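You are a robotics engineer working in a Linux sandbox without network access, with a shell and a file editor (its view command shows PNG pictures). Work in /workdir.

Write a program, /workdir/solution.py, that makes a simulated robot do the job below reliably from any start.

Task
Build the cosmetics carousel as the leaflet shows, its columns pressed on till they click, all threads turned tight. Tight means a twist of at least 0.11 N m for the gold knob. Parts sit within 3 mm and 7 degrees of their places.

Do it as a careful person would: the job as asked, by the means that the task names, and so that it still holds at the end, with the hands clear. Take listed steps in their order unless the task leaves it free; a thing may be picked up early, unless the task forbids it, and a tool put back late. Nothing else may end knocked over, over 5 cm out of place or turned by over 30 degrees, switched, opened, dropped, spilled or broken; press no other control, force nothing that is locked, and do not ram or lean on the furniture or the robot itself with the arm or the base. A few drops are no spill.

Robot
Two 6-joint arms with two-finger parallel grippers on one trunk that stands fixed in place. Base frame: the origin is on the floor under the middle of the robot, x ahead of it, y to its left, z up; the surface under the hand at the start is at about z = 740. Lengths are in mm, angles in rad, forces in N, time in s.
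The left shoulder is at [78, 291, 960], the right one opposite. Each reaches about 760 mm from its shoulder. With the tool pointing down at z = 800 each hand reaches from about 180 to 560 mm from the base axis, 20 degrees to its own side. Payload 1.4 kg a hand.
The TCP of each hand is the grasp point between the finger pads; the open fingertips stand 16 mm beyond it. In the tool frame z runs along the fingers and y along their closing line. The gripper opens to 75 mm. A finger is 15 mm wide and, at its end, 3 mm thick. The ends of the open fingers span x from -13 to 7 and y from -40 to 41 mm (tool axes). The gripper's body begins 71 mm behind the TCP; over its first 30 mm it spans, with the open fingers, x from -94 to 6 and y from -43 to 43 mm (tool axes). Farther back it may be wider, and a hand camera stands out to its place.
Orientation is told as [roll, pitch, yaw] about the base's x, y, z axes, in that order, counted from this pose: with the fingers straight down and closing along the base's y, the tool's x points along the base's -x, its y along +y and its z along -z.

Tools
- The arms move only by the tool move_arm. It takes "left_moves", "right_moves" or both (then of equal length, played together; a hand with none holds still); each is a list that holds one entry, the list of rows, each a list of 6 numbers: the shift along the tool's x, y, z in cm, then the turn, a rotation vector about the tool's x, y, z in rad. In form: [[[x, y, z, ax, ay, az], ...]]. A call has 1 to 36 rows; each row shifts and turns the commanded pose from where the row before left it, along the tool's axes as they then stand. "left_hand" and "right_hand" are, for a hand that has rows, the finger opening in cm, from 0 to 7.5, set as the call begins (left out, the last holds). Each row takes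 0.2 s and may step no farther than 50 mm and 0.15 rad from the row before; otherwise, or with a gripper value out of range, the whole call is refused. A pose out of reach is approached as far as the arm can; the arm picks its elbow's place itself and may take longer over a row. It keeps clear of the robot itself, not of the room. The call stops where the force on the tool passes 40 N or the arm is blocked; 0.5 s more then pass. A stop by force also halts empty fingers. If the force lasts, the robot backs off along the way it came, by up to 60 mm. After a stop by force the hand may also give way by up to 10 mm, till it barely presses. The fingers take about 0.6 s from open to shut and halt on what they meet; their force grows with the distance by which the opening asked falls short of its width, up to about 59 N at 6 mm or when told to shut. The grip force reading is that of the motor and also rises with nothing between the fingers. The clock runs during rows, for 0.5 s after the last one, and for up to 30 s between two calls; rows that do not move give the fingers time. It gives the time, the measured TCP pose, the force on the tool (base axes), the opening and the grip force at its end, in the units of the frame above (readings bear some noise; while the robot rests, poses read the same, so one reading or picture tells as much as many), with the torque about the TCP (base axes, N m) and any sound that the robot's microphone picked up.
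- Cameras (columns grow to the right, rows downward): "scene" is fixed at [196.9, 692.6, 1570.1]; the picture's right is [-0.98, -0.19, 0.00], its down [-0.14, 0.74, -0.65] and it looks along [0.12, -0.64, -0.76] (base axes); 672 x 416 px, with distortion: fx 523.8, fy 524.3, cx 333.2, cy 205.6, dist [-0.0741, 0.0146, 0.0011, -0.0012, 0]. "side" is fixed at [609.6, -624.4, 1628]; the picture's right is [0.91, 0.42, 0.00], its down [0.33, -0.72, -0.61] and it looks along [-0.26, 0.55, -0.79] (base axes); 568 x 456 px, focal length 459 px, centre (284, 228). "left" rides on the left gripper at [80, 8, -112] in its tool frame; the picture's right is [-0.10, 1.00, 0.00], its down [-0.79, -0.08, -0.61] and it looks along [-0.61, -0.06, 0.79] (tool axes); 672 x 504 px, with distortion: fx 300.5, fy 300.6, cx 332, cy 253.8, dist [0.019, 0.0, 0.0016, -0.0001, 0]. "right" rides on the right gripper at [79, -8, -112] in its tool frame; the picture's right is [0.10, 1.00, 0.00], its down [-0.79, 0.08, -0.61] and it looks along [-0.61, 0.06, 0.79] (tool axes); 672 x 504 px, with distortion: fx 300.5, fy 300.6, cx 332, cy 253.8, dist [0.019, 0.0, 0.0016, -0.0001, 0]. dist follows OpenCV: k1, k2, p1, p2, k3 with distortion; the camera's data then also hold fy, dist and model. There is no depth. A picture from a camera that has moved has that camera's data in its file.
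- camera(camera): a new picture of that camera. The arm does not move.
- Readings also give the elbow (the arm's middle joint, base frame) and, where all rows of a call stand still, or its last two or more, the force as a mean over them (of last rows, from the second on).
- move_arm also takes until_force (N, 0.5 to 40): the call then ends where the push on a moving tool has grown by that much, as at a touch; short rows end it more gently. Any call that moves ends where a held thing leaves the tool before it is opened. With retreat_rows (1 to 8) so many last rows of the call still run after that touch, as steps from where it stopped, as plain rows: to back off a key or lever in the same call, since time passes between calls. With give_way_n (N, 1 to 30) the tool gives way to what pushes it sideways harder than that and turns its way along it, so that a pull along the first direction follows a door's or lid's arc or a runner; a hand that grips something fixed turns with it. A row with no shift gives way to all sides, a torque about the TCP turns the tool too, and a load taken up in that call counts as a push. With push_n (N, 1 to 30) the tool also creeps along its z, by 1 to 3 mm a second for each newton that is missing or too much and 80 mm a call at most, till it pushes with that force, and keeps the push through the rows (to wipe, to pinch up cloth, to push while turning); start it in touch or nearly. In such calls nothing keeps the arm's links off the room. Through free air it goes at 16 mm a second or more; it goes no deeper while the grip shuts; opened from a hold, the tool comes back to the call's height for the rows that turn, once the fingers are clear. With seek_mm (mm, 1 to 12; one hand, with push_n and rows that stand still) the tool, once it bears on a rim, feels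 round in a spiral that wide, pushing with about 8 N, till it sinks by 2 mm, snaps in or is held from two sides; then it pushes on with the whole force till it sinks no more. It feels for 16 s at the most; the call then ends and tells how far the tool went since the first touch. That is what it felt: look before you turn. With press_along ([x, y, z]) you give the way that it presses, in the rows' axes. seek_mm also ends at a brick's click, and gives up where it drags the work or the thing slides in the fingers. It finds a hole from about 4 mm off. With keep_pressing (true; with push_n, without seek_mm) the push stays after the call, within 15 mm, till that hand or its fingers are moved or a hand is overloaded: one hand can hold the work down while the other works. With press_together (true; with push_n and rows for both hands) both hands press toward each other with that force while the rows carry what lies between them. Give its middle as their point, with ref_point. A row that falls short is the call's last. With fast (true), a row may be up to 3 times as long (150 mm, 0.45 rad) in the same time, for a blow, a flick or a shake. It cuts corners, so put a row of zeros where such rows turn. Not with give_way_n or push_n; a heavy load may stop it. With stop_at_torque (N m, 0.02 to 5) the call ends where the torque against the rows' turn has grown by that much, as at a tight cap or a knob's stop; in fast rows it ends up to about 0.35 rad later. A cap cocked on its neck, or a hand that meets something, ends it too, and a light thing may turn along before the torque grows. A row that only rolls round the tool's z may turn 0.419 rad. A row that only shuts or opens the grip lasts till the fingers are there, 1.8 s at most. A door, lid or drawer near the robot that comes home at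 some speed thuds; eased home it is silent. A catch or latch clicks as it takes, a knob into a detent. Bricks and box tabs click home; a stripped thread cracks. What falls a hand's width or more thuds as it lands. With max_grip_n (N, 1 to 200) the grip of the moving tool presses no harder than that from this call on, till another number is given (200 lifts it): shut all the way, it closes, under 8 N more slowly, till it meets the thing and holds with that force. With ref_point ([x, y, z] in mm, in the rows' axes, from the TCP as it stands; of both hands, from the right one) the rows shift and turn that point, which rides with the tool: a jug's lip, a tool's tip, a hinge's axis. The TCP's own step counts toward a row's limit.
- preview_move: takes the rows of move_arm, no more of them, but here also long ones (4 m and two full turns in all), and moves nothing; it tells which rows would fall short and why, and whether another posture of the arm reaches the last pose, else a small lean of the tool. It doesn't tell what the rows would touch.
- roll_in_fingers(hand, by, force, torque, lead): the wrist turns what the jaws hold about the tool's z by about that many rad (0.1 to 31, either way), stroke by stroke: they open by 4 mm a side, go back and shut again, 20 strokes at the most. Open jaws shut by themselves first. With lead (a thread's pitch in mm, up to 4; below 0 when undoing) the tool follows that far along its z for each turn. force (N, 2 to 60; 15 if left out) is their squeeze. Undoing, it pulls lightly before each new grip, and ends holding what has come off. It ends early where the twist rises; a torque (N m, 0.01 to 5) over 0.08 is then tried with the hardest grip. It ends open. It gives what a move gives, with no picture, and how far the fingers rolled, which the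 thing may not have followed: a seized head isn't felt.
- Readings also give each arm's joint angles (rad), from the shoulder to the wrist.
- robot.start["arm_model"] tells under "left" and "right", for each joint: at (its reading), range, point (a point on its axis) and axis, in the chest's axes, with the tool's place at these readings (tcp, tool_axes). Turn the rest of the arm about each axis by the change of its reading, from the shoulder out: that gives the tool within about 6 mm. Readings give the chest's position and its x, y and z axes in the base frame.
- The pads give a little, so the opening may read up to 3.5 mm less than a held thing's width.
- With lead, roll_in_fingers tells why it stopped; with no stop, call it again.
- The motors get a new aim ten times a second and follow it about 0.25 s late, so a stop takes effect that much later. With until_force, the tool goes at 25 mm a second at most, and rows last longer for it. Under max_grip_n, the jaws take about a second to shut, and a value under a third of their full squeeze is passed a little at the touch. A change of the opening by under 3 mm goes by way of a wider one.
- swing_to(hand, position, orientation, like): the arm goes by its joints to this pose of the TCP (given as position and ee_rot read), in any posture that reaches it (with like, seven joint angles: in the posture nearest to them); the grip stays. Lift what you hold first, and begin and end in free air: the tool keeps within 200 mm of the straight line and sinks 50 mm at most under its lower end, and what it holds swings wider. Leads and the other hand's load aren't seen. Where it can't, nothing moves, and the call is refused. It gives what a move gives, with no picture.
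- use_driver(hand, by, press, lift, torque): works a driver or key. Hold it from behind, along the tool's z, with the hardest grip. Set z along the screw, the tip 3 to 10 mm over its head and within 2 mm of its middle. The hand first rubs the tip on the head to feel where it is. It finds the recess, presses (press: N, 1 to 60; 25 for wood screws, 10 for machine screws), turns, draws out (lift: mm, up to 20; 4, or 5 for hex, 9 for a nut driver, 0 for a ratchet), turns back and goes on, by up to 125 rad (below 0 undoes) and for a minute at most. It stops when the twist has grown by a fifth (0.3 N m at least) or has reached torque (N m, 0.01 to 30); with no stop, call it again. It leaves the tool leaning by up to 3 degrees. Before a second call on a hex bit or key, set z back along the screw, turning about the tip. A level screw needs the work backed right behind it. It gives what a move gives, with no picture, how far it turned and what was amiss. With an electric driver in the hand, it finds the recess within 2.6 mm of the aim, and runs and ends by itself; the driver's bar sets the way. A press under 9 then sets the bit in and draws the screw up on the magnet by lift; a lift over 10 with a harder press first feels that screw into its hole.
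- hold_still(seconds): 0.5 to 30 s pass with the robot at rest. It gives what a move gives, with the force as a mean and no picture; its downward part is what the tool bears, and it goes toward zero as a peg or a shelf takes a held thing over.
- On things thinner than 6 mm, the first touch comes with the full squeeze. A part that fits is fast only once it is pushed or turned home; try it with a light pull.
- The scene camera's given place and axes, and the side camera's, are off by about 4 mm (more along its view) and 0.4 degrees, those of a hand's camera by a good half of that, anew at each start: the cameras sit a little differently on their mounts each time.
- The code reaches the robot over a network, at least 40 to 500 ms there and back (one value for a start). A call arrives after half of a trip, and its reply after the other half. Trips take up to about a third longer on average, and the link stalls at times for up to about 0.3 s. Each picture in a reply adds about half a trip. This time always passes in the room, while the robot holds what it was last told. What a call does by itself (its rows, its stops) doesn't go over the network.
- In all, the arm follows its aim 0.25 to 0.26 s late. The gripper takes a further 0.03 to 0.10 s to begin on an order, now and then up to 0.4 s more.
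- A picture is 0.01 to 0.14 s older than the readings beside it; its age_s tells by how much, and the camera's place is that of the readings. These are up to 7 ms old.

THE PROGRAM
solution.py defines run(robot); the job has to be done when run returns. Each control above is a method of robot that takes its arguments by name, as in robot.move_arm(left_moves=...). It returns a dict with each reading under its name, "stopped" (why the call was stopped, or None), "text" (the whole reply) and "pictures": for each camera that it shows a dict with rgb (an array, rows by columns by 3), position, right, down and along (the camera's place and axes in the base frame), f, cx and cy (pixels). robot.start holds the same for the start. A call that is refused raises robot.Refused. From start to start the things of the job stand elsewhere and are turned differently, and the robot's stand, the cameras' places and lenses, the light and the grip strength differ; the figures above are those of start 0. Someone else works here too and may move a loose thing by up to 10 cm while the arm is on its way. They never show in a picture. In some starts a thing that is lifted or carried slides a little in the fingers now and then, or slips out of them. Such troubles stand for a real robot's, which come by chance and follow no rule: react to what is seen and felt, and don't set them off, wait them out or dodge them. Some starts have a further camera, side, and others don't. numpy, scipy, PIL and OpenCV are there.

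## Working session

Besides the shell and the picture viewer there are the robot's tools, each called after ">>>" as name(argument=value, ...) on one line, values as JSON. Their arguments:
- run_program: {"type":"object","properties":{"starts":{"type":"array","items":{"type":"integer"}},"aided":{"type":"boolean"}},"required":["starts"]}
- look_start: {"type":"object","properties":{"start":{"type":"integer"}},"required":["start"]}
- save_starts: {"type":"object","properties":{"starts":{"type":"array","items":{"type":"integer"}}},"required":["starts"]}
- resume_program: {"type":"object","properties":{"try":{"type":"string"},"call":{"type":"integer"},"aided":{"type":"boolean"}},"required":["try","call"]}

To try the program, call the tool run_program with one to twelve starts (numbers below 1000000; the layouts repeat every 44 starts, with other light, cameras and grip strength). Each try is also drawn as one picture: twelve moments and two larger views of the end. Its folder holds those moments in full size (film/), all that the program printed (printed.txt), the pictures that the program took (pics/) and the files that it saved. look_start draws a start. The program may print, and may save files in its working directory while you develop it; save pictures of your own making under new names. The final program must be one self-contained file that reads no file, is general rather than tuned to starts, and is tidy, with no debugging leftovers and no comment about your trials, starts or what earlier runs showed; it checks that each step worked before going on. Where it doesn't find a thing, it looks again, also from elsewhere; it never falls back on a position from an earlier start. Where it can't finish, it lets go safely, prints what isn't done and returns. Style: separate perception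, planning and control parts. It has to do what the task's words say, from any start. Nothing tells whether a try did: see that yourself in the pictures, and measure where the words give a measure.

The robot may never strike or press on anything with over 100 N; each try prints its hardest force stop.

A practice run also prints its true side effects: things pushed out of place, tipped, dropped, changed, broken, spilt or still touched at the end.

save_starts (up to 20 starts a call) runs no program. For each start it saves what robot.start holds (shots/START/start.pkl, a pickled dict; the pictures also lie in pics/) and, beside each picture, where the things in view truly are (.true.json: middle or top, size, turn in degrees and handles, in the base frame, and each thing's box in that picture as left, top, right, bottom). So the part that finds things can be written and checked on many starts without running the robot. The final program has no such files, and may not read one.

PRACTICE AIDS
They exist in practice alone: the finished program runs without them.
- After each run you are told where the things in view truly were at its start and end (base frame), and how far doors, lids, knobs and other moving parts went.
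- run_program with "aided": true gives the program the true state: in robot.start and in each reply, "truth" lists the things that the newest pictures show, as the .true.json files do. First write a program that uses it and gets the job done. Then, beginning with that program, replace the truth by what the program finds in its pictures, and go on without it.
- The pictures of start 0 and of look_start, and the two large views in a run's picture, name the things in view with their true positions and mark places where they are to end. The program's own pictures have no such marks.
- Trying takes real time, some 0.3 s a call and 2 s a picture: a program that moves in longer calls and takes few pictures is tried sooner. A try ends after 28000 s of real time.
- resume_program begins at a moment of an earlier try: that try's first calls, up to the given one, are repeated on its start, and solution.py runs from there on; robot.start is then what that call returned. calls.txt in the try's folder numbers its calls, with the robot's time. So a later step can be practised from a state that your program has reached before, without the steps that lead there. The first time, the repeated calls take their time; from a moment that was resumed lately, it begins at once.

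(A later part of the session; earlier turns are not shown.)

```bash
cd /workdir; cat dev/src/f_control.py
```

```text
# ======================================================================================
# Control
# ======================================================================================

ROW_SHIFT, ROW_TURN, CALL_ROWS = 48.0, 0.145, 36
FRICTION = np.array([9.7, 5.9, 8.0, 15, 16.5, 17.5]) / 1e3  # how far a moving joint trails its aim
LOAD_FRICTION = np.array([0, 1.63, 1.8, 4, 4, 0]) / 1e3  # and how much more for each N m that it bears
PULSE_GAIN = np.array([0.8, 0.8, 0.8, 1.25, 1.25, 1.25])
GRIP_TOLERANCE = np.array([1, 0.004, 1, 0.005, 0.005, 0.012])
HOVER = 6.0
EMPTY_GAP = 1.5
LIGHT_FORCE, CLICK_FORCES = 4.0, (8, 13, 18, 24)
KNOB_SEAT = 19.85  # its height on the brush plate
THREAD_LENGTH, THREAD_TURN = 7.5, 38.0  # how far it sinks on its stud, and in how many rad
LAST_TURN = 2.5  # this much of that is done in short steps, feeling for the seat
SCREWING_GRIP, TIGHTENING_GRIP = 14, 26  # these slip before the thread can strip
TIGHT = 0.16  # N m
SEARCH_PATTERN = [(0, 0), (0, 0), (0, 1), (0, -1), (1, 0), (-1, 0)]


class Trouble(Exception):
    """A step did not work."""


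class Arm:
    """Drives one arm by its joints, making up for their friction."""

    def __init__(self, robot, side, sounds):
        self.robot, self.side, self.sounds = robot, side, sounds
        self.nominal = Linkage(side)
        self.friction_trim = np.zeros((2, 6))  # for turning up and down
        self.pulse_trim = np.zeros((2, 6))
        self.load = 0.0
        self.slack = np.zeros(6)
        self.q = None
        self.read(robot.start)
        self.aim = self.q.copy()

    def read(self, reply):
        """Takes the readings from a reply. The pose tells the joints more finely than they do."""
        self.sounds.append(str(reply.get("heard")))
        pose = shift(reply[f"{self.side}_position"])
        pose[:3, :3] = Rotation.from_euler("xyz", reply[f"{self.side}_ee_rot"]).as_matrix()
        pose = pose @ pointing(0, 0)
        j, s = reply[f"{self.side}_joint angles"], -SIDES[self.side]
        q = np.array([s * j[0], j[1], j[3], j[4], s * (j[5] - QUARTER), s * j[6]])
        weight = np.repeat([0.02, 2.5], 3)
        rows = self.nominal.jacobian(q, origin(pose)) * weight[:, None]
        miss = twist_between(self.nominal.tool(q), pose) * weight
        q = q + np.linalg.solve(rows.T @ rows + np.eye(6), rows.T @ miss)
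        if self.q is not None:
            self.slack = np.clip(self.slack + (q - self.q) / 0.003, -1, 1)
        self.q = q
        self.gap, self.torque = reply[f"{self.side}_finger_gap"], reply[f"{self.side}_wrist_torque"]

    def resync(self):
        """Makes the commanded pose known again. Rows are steps, so their small errors add up."""
        q = self.q
        pose = self.nominal.tool(q) @ inverse(pointing(0, 0))
        angles = Rotation.from_matrix(pose[:3, :3]).as_euler("xyz")
        with suppress(self.robot.Refused):
            self.read(self.robot.swing_to(hand=self.side, position=origin(pose).tolist(), orientation=angles.tolist()))
            self.aim = q

    def steps(self, aims):
        """The tool's step from each aim to the next, in its own axes, and each one's size in rows."""
        poses = self.nominal.tool(np.array(aims))
        steps = twist_between(np.eye(4), inverse(poses[:-1]) @ poses[1:])
        return steps, np.maximum(norm(steps[:, :3]) / ROW_SHIFT, norm(steps[:, 3:]) / ROW_TURN)

    def bearing(self, q, force):
        """How far the aim must lead each joint for the fingertips to push with this force."""
        pad = placed(self.nominal.tool(q), [PAD])[0]
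        return force @ self.nominal.jacobian(q, pad)[:3] / 1e3 / STIFFNESS

    def play(self, aims, gap=None, **options):
        """Commands one set of joint angles a row."""
        aims = [q + self.bearing(q, self.load * UP) for q in aims]
        rows = [self.aim]
        for aim, size in zip(aims, self.steps([self.aim, *aims])[1]):
            rows.extend(np.linspace(rows[-1], aim, int(1.2 * size if size > 1 else 0) + 2)[1:])
        steps = self.steps(rows)[0] * np.repeat([0.1, 1], 3)
        if gap is not None:
            options[f"{self.side}_hand"] = float(np.clip(gap, 0, 75)) / 10
        for first in range(0, len(steps), CALL_ROWS):
            options[f"{self.side}_moves"] = [steps[first:first + CALL_ROWS].tolist()]
            reply = self.robot.move_arm(**options)
            self.read(reply)
            if reply["stopped"] or any("out of reach" in key for key in reply):
                self.aim = self.q
                self.resync()
                raise Trouble(f"the {self.side} arm stopped: {reply['stopped'] or 'out of reach'}")
        self.aim = rows[-1]

    def friction(self, q, way):
        """How far the aim must lead each joint to keep it going this way."""
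        lead = FRICTION + LOAD_FRICTION * np.abs(gravity_load(q))
        return way * (lead + np.where(way > 0, *self.friction_trim))

    def follow(self, legs, gap=None):
        """Runs along legs, each a list of postures and a pace, and comes to rest unstrained."""
        path = [self.q]
        for postures, pace in legs:
            postures = np.array([path[-1], *postures])
            sizes = np.maximum(self.steps(postures)[1],
                               np.abs(np.diff(postures, axis=0)).max(axis=1) / 0.16)
            along = np.r_[0, np.cumsum(sizes + 1e-6)]
            count = int(1.5 * along[-1] / pace) + 2
            eased = along[-1] * (1 - np.cos(np.linspace(0, np.pi, count + 1)[1:])) / 2
            path.extend(np.transpose([np.interp(eased, along, joint) for joint in postures.T]))
        path = np.array(path)
        way, ways, ahead = np.zeros(6), [], path[-1]
        for q in path[-2::-1]:
            way = np.where(np.abs(ahead - q) > 0.003, np.sign(ahead - q), way)
            ahead = np.clip(ahead, q - 0.003, q + 0.003)
            ways.insert(0, way)
        for i in range(1, len(ways)):
            ways[i] = np.where(ways[i] == 0, ways[i - 1], ways[i])
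        aims = path[1:] + self.friction(path[1:], np.array(ways))
        self.play([self.q + 0.9 * self.friction(self.q, ways[0]), *aims, aims[-1], path[-1]], gap)
        way = ways[-1]
        far = np.max((path[-1] - path[-12:]) * way, axis=0) > 0.02
        self.slack = np.where(far, way, self.slack)
        lag = np.clip((path[-1] - self.q) * way, -0.006, 0.006) * far
        self.friction_trim += 0.25 * lag * np.array([way > 0, way < 0])
        self.friction_trim = np.clip(self.friction_trim, -0.008, 0.008)

    def nudge(self, change, tolerance):
        """Turns joints by a few mrad with short pulses. Friction holds the others where they are."""
        goal, wanted = self.q + change, change != 0
        self.pulse_trim *= 0.8
        for _ in range(5):
            before, left = self.q, (goal - self.q) * wanted
            way = np.sign(left) * (np.abs(left) > tolerance)
            if not way.any() or np.abs(goal - self.q)[~wanted].max() > 0.008:
                return
            lead = 0.8 * self.friction(before, way) + way * np.where(way > 0, *self.pulse_trim)
            pulse = before + lead + PULSE_GAIN * left * np.abs(way)
            self.play([pulse, pulse, before + left * np.abs(way)])
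            short = np.clip((goal - self.q) * way, -0.004, 0.004) + 0.002 * ((self.q - before) * way < 0.0005)
            self.pulse_trim = np.clip(self.pulse_trim + 0.6 * short * [way > 0, way < 0], -0.01, 0.012)

    def press(self, q, force):
        """Builds up a force from the posture q and keeps it on."""
        aim = q + self.bearing(q, force)
        self.play([*np.linspace(self.aim, aim, 5)[1:], aim])

    def relax(self):
        self.play(np.linspace(self.aim, self.q, 4)[1:])

    def stroke(self, postures, push, pace):
        """Turns what the fingers hold while pushing it down; gives the twist that resists at the end."""
        self.load = -push
        self.follow([(postures, pace)])
        self.load = 0.0
        return self.torque[2]

    def grip(self, gap, force=200):
        """Opens or shuts the fingers with the arm at rest."""
        self.read(self.robot.move_arm(**{f"{self.side}_moves": [[[0] * 6]], f"{self.side}_hand": gap / 10},
                                      max_grip_n=force))

    def picture(self):
        reply = self.robot.camera(camera=self.side)
        self.sounds.append(str(reply.get("heard")))
        return reply["pictures"][self.side]


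class Hands:
    """The things that the two hands can do: go, look, take, set down, fit."""

    def __init__(self, robot):
        self.sounds = []
        self.arms = {side: Arm(robot, side, self.sounds) for side in SIDES}
        self.scene = Scene(self.arms, robot.start["pictures"])
        self.planner = Planner(self.scene)
        self.views = {}
        self.screwed = 0.0  # how far the knob has been turned
        for side in SIDES:
            self.scene.find_fingers(side, robot.start["pictures"][side])

    def go(self, side, q, gap=None, then=()):
        """Takes an arm to a posture by a free route, and on along further legs."""
        arm = self.arms[side]
        if q is None or joint_room(q) < 0.02:
            raise Trouble(f"the {side} arm does not reach that far")
        route = self.planner.route(side, q, max(arm.gap, gap or 0))
        if route is None:
            self.planner.shunned[side].append(self.scene.linkages[side].tool(q))
            raise Trouble(f"the {side} arm finds no free way")
        pace = 0.65 if self.scene.held(side) else 0.9
        arm.resync()
        arm.follow([([stop], pace) for stop in route] + list(then), gap)

    def park(self, side):
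        q = self.planner.parked(side)
        if np.abs(q - self.arms[side].q).max() > 0.1:
            self.go(side, q)

    def free_side(self, point):
        """The empty hand that is nearer to a point."""
        return min(SIDES, key=lambda side: bool(self.scene.held(side)) - SIDES[side] * point[1] / 1e4)

    def slide(self, side, by, pace=0.3):
        arm = self.arms[side]
        arm.follow([(self.planner.straight(side, arm.q, by), pace)])

    def look(self, side):
        self.views[side] = view = self.scene.view(side, self.arms[side].picture())
        self.scene.observe(view)
        return view

    def survey(self):
        """Looks over the table with both hands; learns the arms' errors and where everything is."""
        scene, planner, views = self.scene, self.planner, []

        def picture_from(side, q, gap):
            self.arms[side].follow([([q], 0.8)], gap)
            picture = self.arms[side].picture()
            scene.find_fingers(side, picture)
            self.views[side] = scene.view(side, picture)
            views.append(self.views[side])

        for side in SIDES:
            picture_from(side, planner.posture(side, 280, -0.25, 1000, 0, -0.08), 75)
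        for side in SIDES:
            picture_from(side, planner.posture(side, 330, 0.85, 990, -0.5, 0), 75)
            picture_from(side, planner.posture(side, 250, 0.5, 980, 0.3, -0.2), 0)
            picture_from(side, planner.posture(side, 300, 0.0, 990, -0.3, 0.1), 0)
        scene.mat = find_mat(views)
        if scene.mat is None:
            raise Trouble("the mat with the parts is not in sight")
        for side, sense in SIDES.items():
            for x, y, heading in ((70, 250, -0.3), (90, 40, -0.4), (-50, 120, 0.5)):
                spot = placed(scene.mat[1], [[x, sense * y, MAT_TOP]])[0]
                picture_from(side, planner.overlook(side, spot, -sense * heading), 0)
            self.arms[side].follow([([planner.parked(side)], 0.8)])
        views.sort(key=lambda view: view.side)
        scene.calibrate(views)
        loose = [thing for thing in scene.things if not thing.base]
        scene.search([thing for thing in loose if thing.shape.size > 50], views)
        scene.mat = find_mat(views)
        scene.search([thing for thing in loose if thing.lost], views)

    def find(self, thing):
        """Looks for a lost thing: round where it was last seen, then all over the table."""
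        scene, views, sightings = self.scene, [], 0
        spots = [] if thing.pose is None else [origin(thing.pose) * [1, 1, 0] + MAT_TOP * UP] * 3
        table = placed(scene.mat[1], np.transpose(grid([-100, 110], [-390, -130, 130, 390], [MAT_TOP])))
        spots += sorted(table, key=lambda spot: norm(spot - spots[0]) if spots else spot[1])
        for spot, heading in zip(spots, itertools.cycle([0.7, -0.7, 0])):
            side = self.free_side(spot)
            with suppress(Trouble):
                self.park(OTHER[side])
                self.go(side, self.planner.overlook(side, spot, heading), 0)
                views.append(self.look(side))
                sightings = sightings + 1 if thing.seen else 0
                if sightings == 2 or len(views) > 1 and scene.search([thing], views[-5:]):
                    return
        for lost in scene.stack(thing):
            lost.pose, lost.seen = None, False
        raise Trouble(f"the {thing.kind.name} is nowhere to be seen")

    def look_closer(self, side, thing, used, along=np.zeros(3)):
        """Looks at a thing from another place than the eyes already used, if the hand can get to one."""
        pose, view = self.scene.pose(thing), self.views[side]
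        turns = pointing(*grid(self.planner.azimuth(side, origin(pose)) + np.array([-0.7, 0, 0.7]), [0.1, 0.6, 1.1]))
        with suppress(Trouble):
            self.go(side, self.planner.viewpoint(view, placed(pose, thing.shape.corners), turns,
                                                 self.arms[side].q, used, along))
            self.look(side)

    def watch(self, thing):
        """Has the free hand look at a held thing from the side, which shows best how it sits in the fingers."""
        self.scene.loosen([thing], 0.35 * SLIDE)
        self.look_closer(OTHER[thing.holder], thing, [self.views[thing.holder].eye], self.scene.tool(thing.holder)[:3, 1])

    def clasp(self, thing, transfer, force=200):
        """Closes a hand's fingers on a thing where it is."""
        side, scene = transfer.side, self.scene
        arm = self.arms[side]
        for _ in range(2):
            ready = transfer.tool(thing.pose) @ rise(-BACK_OFF)
            self.go(side, scene.linkages[side].solve(ready), opening(transfer.span))
            if not thing.base:
                scene.loosen([thing], [1, 1, 0.1, 0.002, 0.002, 1 / thing.shape.size])
            self.look(side)
            if not (thing.seen or thing.base and thing.base.seen and not thing.lost):
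                thing.misses += 2
                raise Trouble(f"the {thing.kind.name} is not where it was")
            goal = transfer.tool(thing.pose)
            if norm(origin(goal @ rise(-BACK_OFF)) - origin(ready)) < 8:
                break
        q = scene.linkages[side].solve(goal)
        if joint_room(q) < 0.02:
            raise Trouble(f"the {thing.kind.name} is out of reach")
        arm.follow([(self.planner.straight(side, q, -0.7 * BACK_OFF * goal[:3, 2])[::-1], 0.22)])
< truncated lines 298-306 >
... / thing.shape.size], 3))
            self.let_go(side, transfer.span)
            raise Trouble(f"the fingers did not close on the {thing.kind.name}")
        return lying

    def take(self, thing, transfer):
        """Picks a thing up and measures how it sits in the fingers."""
        side, pinched = transfer.side, inverse(transfer.grip)
        self.park(OTHER[side])
        lying = self.clasp(thing, transfer)
        slip = lever(origin(pinched), PAD) @ twist_between(pinched, lying) * [1, 0, 1, 0, 1, 0]
        thing.holder, thing.base, self.arms[side].load = side, None, thing.kind.hold[2]
        self.scene.put(thing, twisted(pinched, lever(PAD, origin(pinched)) @ slip), [0.8, 0.5, 0.7, 0.012, 0.03, 0.012])
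        self.slide(side, 35 * UP, 0.25)
        self.look(side)
        self.check_held(thing)

    def check_held(self, thing):
        """Raises Trouble if the readings or the pictures say that the thing has left its place in the fingers."""
        if thing.lost and self.arms[thing.holder].gap > EMPTY_GAP:
            self.watch(thing)
            self.park(OTHER[thing.holder])
        if thing.lost or self.arms[thing.holder].gap < EMPTY_GAP:
            raise Trouble(f"the {thing.kind.name} has slipped")

    def unhand(self, thing):
        """Takes in that a thing is no longer held."""
        pose = thing.base.pose @ thing.seat if thing.base else self.scene.pose(thing)
        self.arms[thing.holder].load, thing.holder = 0.0, None
        self.scene.put(thing, pose, [1, 1, 1.5, 0.03, 0.03, 0.04])

    def let_go(self, side, width=0):
        """Opens the fingers, backs away and looks at what was left."""
        arm, thing, tool = self.arms[side], self.scene.held(side), self.scene.tool(side)
        if thing:
            self.unhand(thing)
        arm.grip(opening(max(arm.gap + 1, width)))
        self.slide(side, -BACK_OFF * tool[:3, 2])
        self.look(side)

    def recover(self):
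        """After a step went wrong: takes in what has fallen, and draws the hands clear."""
        for side, arm in self.arms.items():
            self.planner.shunned[side].append(self.scene.tool(side))
            thing = self.scene.held(side)
            if thing and arm.gap < EMPTY_GAP:
                self.unhand(thing)
                thing.pose = rise(MAT_TOP - lowest(thing.shape, thing.pose)) @ thing.pose
                thing.misses, thing = 2, None
            arm.load = thing.kind.hold[2] if thing else 0.0
            if self.planner.clearance(side, arm.q, arm.gap, thing).min() < 5:
                with suppress(Trouble):
                    arm.relax()
                    self.slide(side, 30 * UP, 0.2) if thing else self.let_go(side)

    def set_down(self, thing, places):
        """Sets a held thing down on the mat, at the handiest of the places."""
        side = thing.holder
        pose = self.planner.placing(thing, places, 20)[0]
        if pose is None:
            raise Trouble(f"the {thing.kind.name} can't be set down there")
        q = self.scene.linkages[side].solve(rise(-1) @ pose @ inverse(thing.pose))
        line = self.planner.straight(side, q, 25 * UP)[::-1]
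        self.go(side, line[0], then=[(line, 0.15)])
        self.arms[side].press(q, -2.5 * UP)
        self.arms[side].relax()
        self.let_go(side)
        self.scene.level(thing)

    def home(self, thing, base, seat):
        """Where a held thing belongs, turned as it is held as far as its symmetry allows."""
        period = thing.kind.period if base.kind.period else 0
        return turned_like(base.pose @ seat, self.scene.pose(thing), period)

    def entry(self, side, joint, seat):
        """How a part stands on its base as it begins to go in. The shoulder lowers it on a slant, so a
        divider on the near side has its inner end raised, to pass the hub."""
        place = joint.base.pose @ seat
        near = place[:3, 0] @ unit(origin(self.scene.linkages[side].base - place)) > 0.2
        return seat @ rise(joint.depth) @ (rise(1.5) @ turn(Y, 0.05) if near and joint.kind in DIVIDERS else np.eye(4))

    def hover(self, thing, entry, height=HOVER):
        """Brings a held thing to just over its entry, so that lowering the shoulder alone takes it there."""
        side = thing.holder
        linkage = self.scene.linkages[side]
        q = linkage.solve(entry @ inverse(thing.pose))
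        if joint_room(q) < 0:
            raise Trouble(f"the place of the {thing.kind.name} is out of reach")
        q[1] += height / linkage.jacobian(q, origin(entry))[2, 1]
        line = self.planner.straight(side, q, 22 * UP)[::-1]
        self.go(side, line[0], then=[(line, 0.15)])

    def line_up(self, thing, joint, seat, offset):
        """Looks and corrects till the hovering thing is in line with its seat; gives the shoulder's
        turn that then brings it to the entry."""
        side = thing.holder
        arm, tolerance = self.arms[side], joint.play / np.array([1, 1, 1, 500, 600, 200])
        for attempt in range(8):
            self.look(side)
            self.check_held(thing)
            if joint.base.lost:
                raise Trouble(f"the {joint.base.kind.name} is not where it was")
            entry = self.home(thing, joint.base, self.entry(side, joint, seat @ shift([*offset, 0])))
            change = self.planner.last_turns(side, thing.pose, entry, joint.girth)
            if np.abs(change[3:]).max() > 0.035 or change[1] < 0.003 or attempt == 4:
                self.slide(side, 12 * UP)
                self.hover(thing, entry, HOVER + 1.5 + attempt)
            elif not thing.misses:
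                arm.nudge(change * [0, 0, 0, 1, 1, 1], tolerance)
                left = self.planner.last_turns(side, thing.pose, entry, joint.girth)
                if np.all(np.abs(left) + 0.15 * np.abs(change) < (1.5 + 0.3 * attempt) * tolerance):
                    return left[1]
        raise Trouble(f"the {thing.kind.name} can't be lined up")

    def short_of(self, thing, joint, seat):
        """How far a held thing is above its seat."""
        return (inverse(joint.base.pose @ seat) @ self.scene.pose(thing))[2, 3]

    def insert(self, thing, joint, seat, offset):
        """Lowers a hovering thing into its seat; tells whether it went in."""
        side = thing.holder
        lower = self.line_up(thing, joint, seat, offset)
        arm, linkage = self.arms[side], self.scene.linkages[side]
        sink = -linkage.jacobian(arm.q, origin(self.scene.pose(thing)))[2, 1]
        entered = arm.q + [0, lower + 3.5 / sink, 0, 0, 0, 0]
        seated = linkage.solve(self.home(thing, joint.base, seat @ rise(-1)) @ inverse(thing.pose))
        if joint_room(seated) < 0:
            raise Trouble(f"the place of the {thing.kind.name} is out of reach")
        arm.follow([([entered], 0.06), ([entered], 1), ([seated], 0.08)])
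        self.scene.loosen([thing], [0.3, 0.1, 0.3, 0.003, 0.02, 0.003])
        self.touched(joint.base)
        if thing.kind is KNOB:
            arm.press(seated, -LIGHT_FORCE * UP)
            arm.relax()
            self.look(side)
        return self.short_of(thing, joint, seat) < max(2, joint.depth - 5.5)

    def fit(self, thing, joint):
        """Puts a held thing into one of the joint's seats and keeps hold of it; gives that seat."""
        side, scene = thing.holder, self.scene
        pose, index = self.planner.placing(thing, joint.base.pose @ joint.seats, joint.depth + HOVER)
        if pose is None:
            raise Trouble(f"the {thing.kind.name} can't be put in with this grip")
        seat = joint.seats[index]
        if thing.shape.size > 50:
            tool = pose @ rise(joint.depth + 30) @ inverse(thing.pose)
            below = joint.base if joint.base.shape.size > 50 else joint.base.base
            q = self.planner.viewpoint(self.views[side], placed(below.pose, below.shape.corners),
                                       shift(-origin(tool))[None] @ tool,
                                       scene.linkages[side].solve(pose @ rise(joint.depth) @ inverse(thing.pose)))
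            if q is not None:
                self.go(side, q)
                self.look(side)
                self.check_held(thing)
        period = thing.kind.period if joint.base.kind.period else 0
        self.hover(thing, turned_like(joint.base.pose @ self.entry(side, joint, seat), pose, period))
        for attempt, offset in enumerate(joint.play * np.array(SEARCH_PATTERN)):
            if self.insert(thing, joint, seat, offset):
                return inverse(joint.base.pose) @ self.home(thing, joint.base, seat)
            self.slide(side, (joint.depth + 15 - self.short_of(thing, joint, seat)) * UP, 0.15)
            if attempt % 3 == 0:
                self.look_across(thing)
            self.hover(thing, self.home(thing, joint.base, self.entry(side, joint, seat)))
        raise Trouble(f"the {thing.kind.name} does not go in")

    def touched(self, thing):
        """Allows that a thing, and each one that it sits on, gave way a little."""
        while thing:
            spin = 0.05 if thing.kind is LARGE_TRAY else 0.005
            self.scene.loosen(self.scene.stack(thing), [0.4, 0.4, 0.1, 0.002, 0.002, spin])
            thing = thing.base

    def all_clicked(self):
        """Whether each built-in column was heard to click, and again after it was heard to come loose."""
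        heard = " ".join(self.sounds)
        built = [thing for thing in self.scene.things if thing.kind in COLUMNS and thing.base]
        return heard.count("snap") - heard.count("pop") >= len(built)

    def press_till_clicked(self, side, q):
        """Presses down the middle of the carousel, ever harder, till all its columns have clicked."""
        for force in CLICK_FORCES:
            self.arms[side].press(q, -force * UP)
            if self.all_clicked():
                break
        self.arms[side].relax()

    def push_home(self, thing, joint, seat):
        """Presses an inserted thing down, lets go of it and checks that it sits."""
        side = thing.holder
        arm = self.arms[side]
        q = self.planner.straight(side, arm.q, -np.clip(self.short_of(thing, joint, seat), 0, 5) * UP)[-1]
        thing.base, thing.seat = joint.base, seat
        with suppress(Trouble):
            if thing.kind in (*ASIDE, KNOB):
                arm.press(q, -LIGHT_FORCE * UP)
                arm.relax()
            else:
                self.press_till_clicked(side, q)
        self.let_go(side)
        self.check_seat(side, thing)
        if thing.kind in COLUMNS and not self.all_clicked():
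            thing.base = None
            raise Trouble(f"the {thing.kind.name} did not click")

    def check_seat(self, side, thing):
        """Raises Trouble unless the newest picture, or one from elsewhere, shows the thing in its seat."""
        eyes = []
        while not (thing.seen and thing.seated):
            if len(eyes) == 2:
                thing.base, thing.misses = None, 0 if thing.seen else 2
                raise Trouble(f"the {thing.kind.name} does not sit in its place")
            eyes.append(self.views[side].eye)
            self.look_closer(side, thing, eyes)

    def turn_carousel(self, carousel, angle, transfer):
        """Turns the built parts on their foot by the topmost one, which comes first."""
        side, scene = transfer.side, self.scene
        self.park(OTHER[side])
        self.clasp(carousel[0], transfer)
        centre = origin(carousel[0].pose)
        arc = scene.linkages[side].solve(spun(scene.tool(side), centre, np.linspace(0, angle, 9)))
        arc = arc[np.cumprod(joint_room(arc) > 0) > 0]
        self.arms[side].follow([(arc, 0.4)])
        scene.spin(carousel, angle * (len(arc) - 1) / 8)
        self.let_go(side)

    def stroking(self, side, knob, turns):
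        """The postures in which a hand holds the knob with each of the tool's turns."""
        head = placed(knob.base.pose @ knob.seat, [KNOB.hold[0] * UP])[0]
        postures = self.scene.linkages[side].solve(shift(head) @ turns)
        if np.sum(joint_room(postures) > 0.03) < 2:
            raise Trouble("the gold knob is out of reach")
        return postures[joint_room(postures) > 0.03]

    def turn_knob(self, side, knob, turns):
        """Takes the open hand back round the knob, grips it and makes one stroke: a brisk one while the
        knob is far from its seat, else in short steps. Tells whether the knob has got tight."""
        arm, postures = self.arms[side], self.stroking(side, knob, turns)
        by_height = (knob.seat[2, 3] - KNOB_SEAT) / THREAD_LENGTH * THREAD_TURN
        to_go = np.clip(THREAD_TURN - self.screwed, by_height - 4, by_height + LAST_TURN)
        free_steps = min(int((to_go - LAST_TURN) / STROKE_STEP), len(postures) - 1)
        arm.resync()
        arm.follow([(postures[norm(postures - arm.q).argmin()::-1], 0.95)])
        arm.grip(0, SCREWING_GRIP if free_steps > 4 else TIGHTENING_GRIP)
        if arm.gap < KNOB.hold[1] - 4.5:
            raise Trouble("the fingers did not close on the gold knob")
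        steps = resisted = 0
        if free_steps > 4:
            steps = free_steps
            arm.stroke(postures[:steps + 1], 3, 0.85)
        while free_steps <= 4 and steps < len(postures) - 2 and resisted < 2:
            steps += 2 - resisted
            resisted = resisted + 1 if arm.stroke(postures[steps - 1:steps + 1], 1.5, 0.6) > TIGHT else 0
        self.screwed += steps * STROKE_STEP
        arm.relax()
        arm.grip(opening(KNOB.hold[1]))
        self.touched(knob)
        self.scene.loosen([knob], [0.3, 0.3, 1, 0.005, 0.005, 0])
        self.look(side)
        knob.seat = rise(np.clip((inverse(knob.base.pose) @ knob.pose)[2, 3], KNOB_SEAT, KNOB_SEAT + THREAD_LENGTH))
        if knob.lost:
            raise Trouble("the gold knob is not on its stud")
        return resisted == 2

    def screw_on(self, knob, divider, hold, turns):
        """Holds the carousel by a divider, screws the knob down with the other hand and turns it tight."""
        side = OTHER[hold.side]
        arm, open_gap = self.arms[side], opening(KNOB.hold[1])
        self.park(side)
        self.clasp(divider, hold)
        self.scene.put(knob, knob.base.pose @ knob.seat, [0.7, 0.7, 1, 0.01, 0.01, 0])
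        grip = inverse(knob.pose) @ shift(placed(knob.pose, [KNOB.hold[0] * UP])[0]) @ turns[len(turns) // 2]
        self.clasp(knob, Transfer(side, grip, KNOB.hold[1]), SCREWING_GRIP)
        arm.grip(open_gap)
        limit = self.screwed + 1.4 * THREAD_TURN
        while not self.turn_knob(side, knob, turns):
            if self.screwed > limit:
                raise Trouble("the gold knob does not get tight")
        for _ in range(3):
            if not self.all_clicked():
                arm.grip(0)
                self.press_till_clicked(side, arm.q)
                arm.grip(open_gap)
        self.let_go(side)
        self.let_go(hold.side)
        self.check_seat(hold.side, divider)
```

```bash
cd /workdir; sed -n 294,310p dev/src/f_control.py; cat dev/src/g_job.py
```

```text
        q = scene.linkages[side].solve(goal)
        if joint_room(q) < 0.02:
            raise Trouble(f"the {thing.kind.name} is out of reach")
        arm.follow([(self.planner.straight(side, q, -0.7 * BACK_OFF * goal[:3, 2])[::-1], 0.22)])
        arrived = norm(origin(scene.tool(side) - goal)) < 10
        if arrived:
            arm.nudge(self.planner.last_turns(side, shift(PAD), goal @ shift(PAD), 30), GRIP_TOLERANCE)
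        lying = inverse(scene.tool(side)) @ goal @ inverse(transfer.grip)
        if arrived:
            arm.grip(0, force)
        self.touched(thing)
        if not max(EMPTY_GAP, transfer.width - 4.5) < arm.gap < transfer.width + 2:
            scene.loosen([thing], np.repeat([2, 2 / thing.shape.size], 3))
            self.let_go(side, transfer.span)
            raise Trouble(f"the fingers did not close on the {thing.kind.name}")
        return lying

# ======================================================================================
# The job
# ======================================================================================

TRIES = 7  # for each step


@dataclass
class Joint:
    """One step of the leaflet: parts of one kind go onto a base."""
    kind: Kind
    seats: np.ndarray  # where they belong, in the base's axes
    depth: float  # how far they slide in
    play: float  # how far off they may be and still go in
    girth: float  # how far from their axis that play is measured; 0 if they are round there
    base: Thing = None


def groove_seats(radius):
    return turn(Z, np.arange(4) * QUARTER) @ shift([radius, 0, 3])


LEAFLET = [
    Joint(RING, rise([16]), 20, 2.0, 0),
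    Joint(LARGE_TRAY, rise([24]), 12, 1.5, 0),
    Joint(TALL_DIVIDER, groove_seats(49.6), 11.7, 0.7, 30),
    Joint(LONG_COLUMN, rise([19]), 14, 1.5, 20),
    Joint(MEDIUM_TRAY, rise([65]), 14, 1.5, 20),
    Joint(LOW_DIVIDER, groove_seats(39.6), 11.7, 0.7, 25),
    Joint(SHORT_COLUMN, rise([19]), 14, 1.5, 20),
    Joint(SMALL_TRAY, rise([35]), 14, 1.5, 20),
    Joint(SHORT_COLUMN, rise([19]), 14, 1.5, 20),
    Joint(PLATE, rise([35]), 14, 1.5, 20),
    Joint(KNOB, rise([KNOB_SEAT + THREAD_LENGTH]), 3.5, 1.0, 0),
]
CLEARED_BEFORE = {LARGE_TRAY: (*COLUMNS, MEDIUM_TRAY, SMALL_TRAY, PLATE, KNOB), MEDIUM_TRAY: (LOW_DIVIDER,)}


def room_filled(joints):
    """The room that the parts of these steps fill, however the carousel is turned."""
    base, room = np.eye(4), Shape()
    for joint in joints:
        corners = placed(base @ joint.seats[0], joint.kind.shape.corners)
        room.tube(0, norm(corners[:, :2]).max(), corners[:, 2].min(), corners[:, 2].max())
        base = base if joint.kind in ASIDE else base @ joint.seats[0]
    return room.done()


class Job:
    def __init__(self, robot):
        self.hands = Hands(robot)
        self.scene, self.planner = self.hands.scene, self.hands.planner
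        self.foot = self.scene.add(FOOT)
        for kind in (LARGE_TRAY, MEDIUM_TRAY, PLATE):
            self.scene.add(kind)
        for rack_kind, kind in ((TALL_RACK, TALL_DIVIDER), (LOW_RACK, LOW_DIVIDER)):
            rack = self.scene.add(rack_kind)
            for y in (-51, -17, 17, 51):
                self.scene.add(kind, rack, shift([0, y, 3.6]))
        for kind in (SMALL_TRAY, RING, LONG_COLUMN, SHORT_COLUMN, SHORT_COLUMN, KNOB):
            self.scene.add(kind)

    def next_joint(self):
        """The first step of the leaflet that is not done, with the seats that are still free."""
        base = self.foot
        for joint in LEAFLET:
            riders = [thing for thing in self.scene.things if thing.base is base and thing.kind is joint.kind]
            free = [seat for seat in joint.seats if all(norm(origin(seat - rider.seat)) > 10 for rider in riders)]
            if free:
                return replace(joint, base=base, seats=np.array(free))
            base = base if joint.kind in ASIDE else riders[0]
        return None

    def loose(self, kind):
        """The parts of a kind that are not built in: first a held one, then by their distance from the foot."""
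        parts = [thing for thing in self.scene.things if thing.kind is kind and thing not in self.scene.stack(self.foot)]
        return sorted(parts, key=lambda part: np.inf if part.pose is None else
                      0 if part.holder else norm(origin(part.pose - self.foot.pose)))

    def relocate(self, thing):
        """Finds a lost thing again, and first what it sat on if that is lost too."""
        eyes = []
        while thing.lost and thing.base and thing.pose is not None and len(eyes) < 2:
            side = self.hands.free_side(origin(thing.pose))
            eyes.append(self.hands.views[side].eye)
            self.hands.look_closer(side, thing, eyes)
        if thing.base and thing.base.lost and (thing.lost or not thing.seen):
            self.relocate(thing.base)
        if thing.lost and thing.base and thing.kind is LARGE_TRAY:
            self.hands.find(self.foot)
        if thing.lost and not thing.holder:
            thing.base = None
            self.hands.find(thing)

    def move_aside(self, thing):
        """Sets a part down where it is out of the way; tells whether there was such a place."""
        transfer = self.planner.aside(thing, (room_filled(LEAFLET), self.foot.pose))
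        if transfer:
            self.hands.take(thing, transfer)
            self.hands.set_down(thing, [transfer.stopover])
        return bool(transfer)

    def clear_site(self, kinds):
        """Moves aside the parts of these kinds that the growing carousel would cover or hem in."""
        for count, joint in enumerate(LEAFLET):
            for thing in self.loose(joint.kind) if joint.kind in kinds else ():
                with suppress(Trouble):
                    self.relocate(thing)
                tower = room_filled(LEAFLET[:count + (joint.kind in DIVIDERS)]), self.foot.pose
                if not thing.lost and self.planner.in_the_way(thing, tower):
                    self.move_aside(thing)

    def make_room(self, thing):
        """Moves aside the nearest loose part that crowds a thing; tells whether it did."""
        built = self.scene.stack(self.foot)
        apart = {other: other.shape.distance(placed(inverse(other.pose) @ thing.pose, thing.shape.corners)).min()
                 for other in self.scene.things
                 if not other.lost and not other.base and other.kind.hold and other not in (thing, *built)}
        return any(self.move_aside(other) for other in sorted(apart, key=apart.get) if apart[other] < HEEDED)

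    def fetch(self, joint):
        """Picks up a part for the joint. Gives it, or None if it had to be set down for a new grip."""
        lift = joint.depth + 15
        for thing in self.loose(joint.kind):
            self.relocate(thing)
            carousel = [part for part in self.scene.stack(self.foot) if part.kind not in (FOOT, RING)]
            carousel.sort(key=lambda part: part is not joint.base)
            for _ in range(4 if carousel else 0):
                turning = self.planner.turning(thing, joint.base.pose @ joint.seats, lift, carousel)
                if not turning:
                    break
                self.hands.turn_carousel(carousel, *turning)
            if thing.holder:
                return thing
            transfer = self.planner.transfer(thing, joint.base.pose @ joint.seats, lift)
            if transfer:
                self.hands.take(thing, transfer)
                if transfer.stopover is None:
                    return thing
                return self.hands.set_down(thing, [transfer.stopover])
        for thing in self.loose(joint.kind):
            if self.make_room(thing):
                return None
            thing.misses += 2
        raise Trouble(f"no hand can bring the {joint.kind.name} to its place")

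    def mount(self, joint):
        """Puts one more part of the joint's kind in its place."""
        self.relocate(joint.base)
        if not self.loose(joint.kind)[0].holder:
            self.clear_site(CLEARED_BEFORE.get(joint.kind, ()))
        thing = self.fetch(joint)
        if thing:
            self.hands.push_home(thing, joint, self.hands.fit(thing, joint))

    def free_hands(self, keep=None):
        """Sets down whatever the hands hold, unless it is of the kind to keep."""
        for thing in filter(None, map(self.scene.held, SIDES)):
            if thing.kind is not keep:
                self.hands.set_down(thing, self.planner.stopovers(thing))

    def tighten(self):
        built = self.scene.stack(self.foot)
        knob = next(part for part in built if part.kind is KNOB)
        if knob.lost:
            knob.base = None
            raise Trouble("the gold knob has come off")
        plan = self.planner.screwing(knob, [part for part in built if part.kind is TALL_DIVIDER])
        if plan is None:
            raise Trouble("the hands can't both hold the carousel and turn the gold knob")
        self.hands.screw_on(knob, *plan)
        if not self.hands.all_clicked():
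            raise Trouble("a column has come loose")

    def inspect(self):
        """Looks at the finished carousel from both sides; raises Trouble if a part is out of its place."""
        built = self.scene.stack(self.foot)[1:]
        for part in built:
            self.scene.loosen(self.scene.stack(part), [0.3, 0.3, 0.3, 0.005, 0.005, 0.005])
        for side in SIDES:
            self.hands.park(OTHER[side])
            self.hands.look_closer(side, next(part for part in built if part.kind is MEDIUM_TRAY), [])
        amiss = {part.kind.name for part in built if part.lost or not part.seated}
        amiss |= {part.kind.name for part in built if part.kind is KNOB and part.seat[2, 3] > KNOB_SEAT + 2}
        if amiss:
            raise Trouble(f"not seen in place: {', '.join(sorted(amiss))}")

    def build(self):
        """Works through the leaflet, trying each step anew when it goes wrong."""
        tries = Counter()
        while True:
            joint = self.next_joint()
            step = joint and (joint.base, joint.kind, len(joint.seats))
            tries[step] += 1
            if tries[step] > TRIES:
                raise Trouble(f"the {joint.kind.name} is not in its place" if joint else "the gold knob is not tight")
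            try:
                if not joint:
                    return self.tighten()
                self.free_hands(keep=joint.kind if tries[step] % 3 or joint.kind in DIVIDERS else None)
                self.mount(joint)
            except Trouble as trouble:
                print(f"Trying again: {trouble}.")
                self.hands.recover()

    def stand_back(self):
        with suppress(Trouble):
            self.free_hands()
        for side in SIDES:
            with suppress(Trouble):
                self.hands.park(side)


def run(robot):
    job = Job(robot)
    try:
        job.hands.survey()
        job.build()
        job.inspect()
        print("The carousel is built.")
    except Trouble as trouble:
        print(f"Not done: {trouble}.")
    job.stand_back()
```

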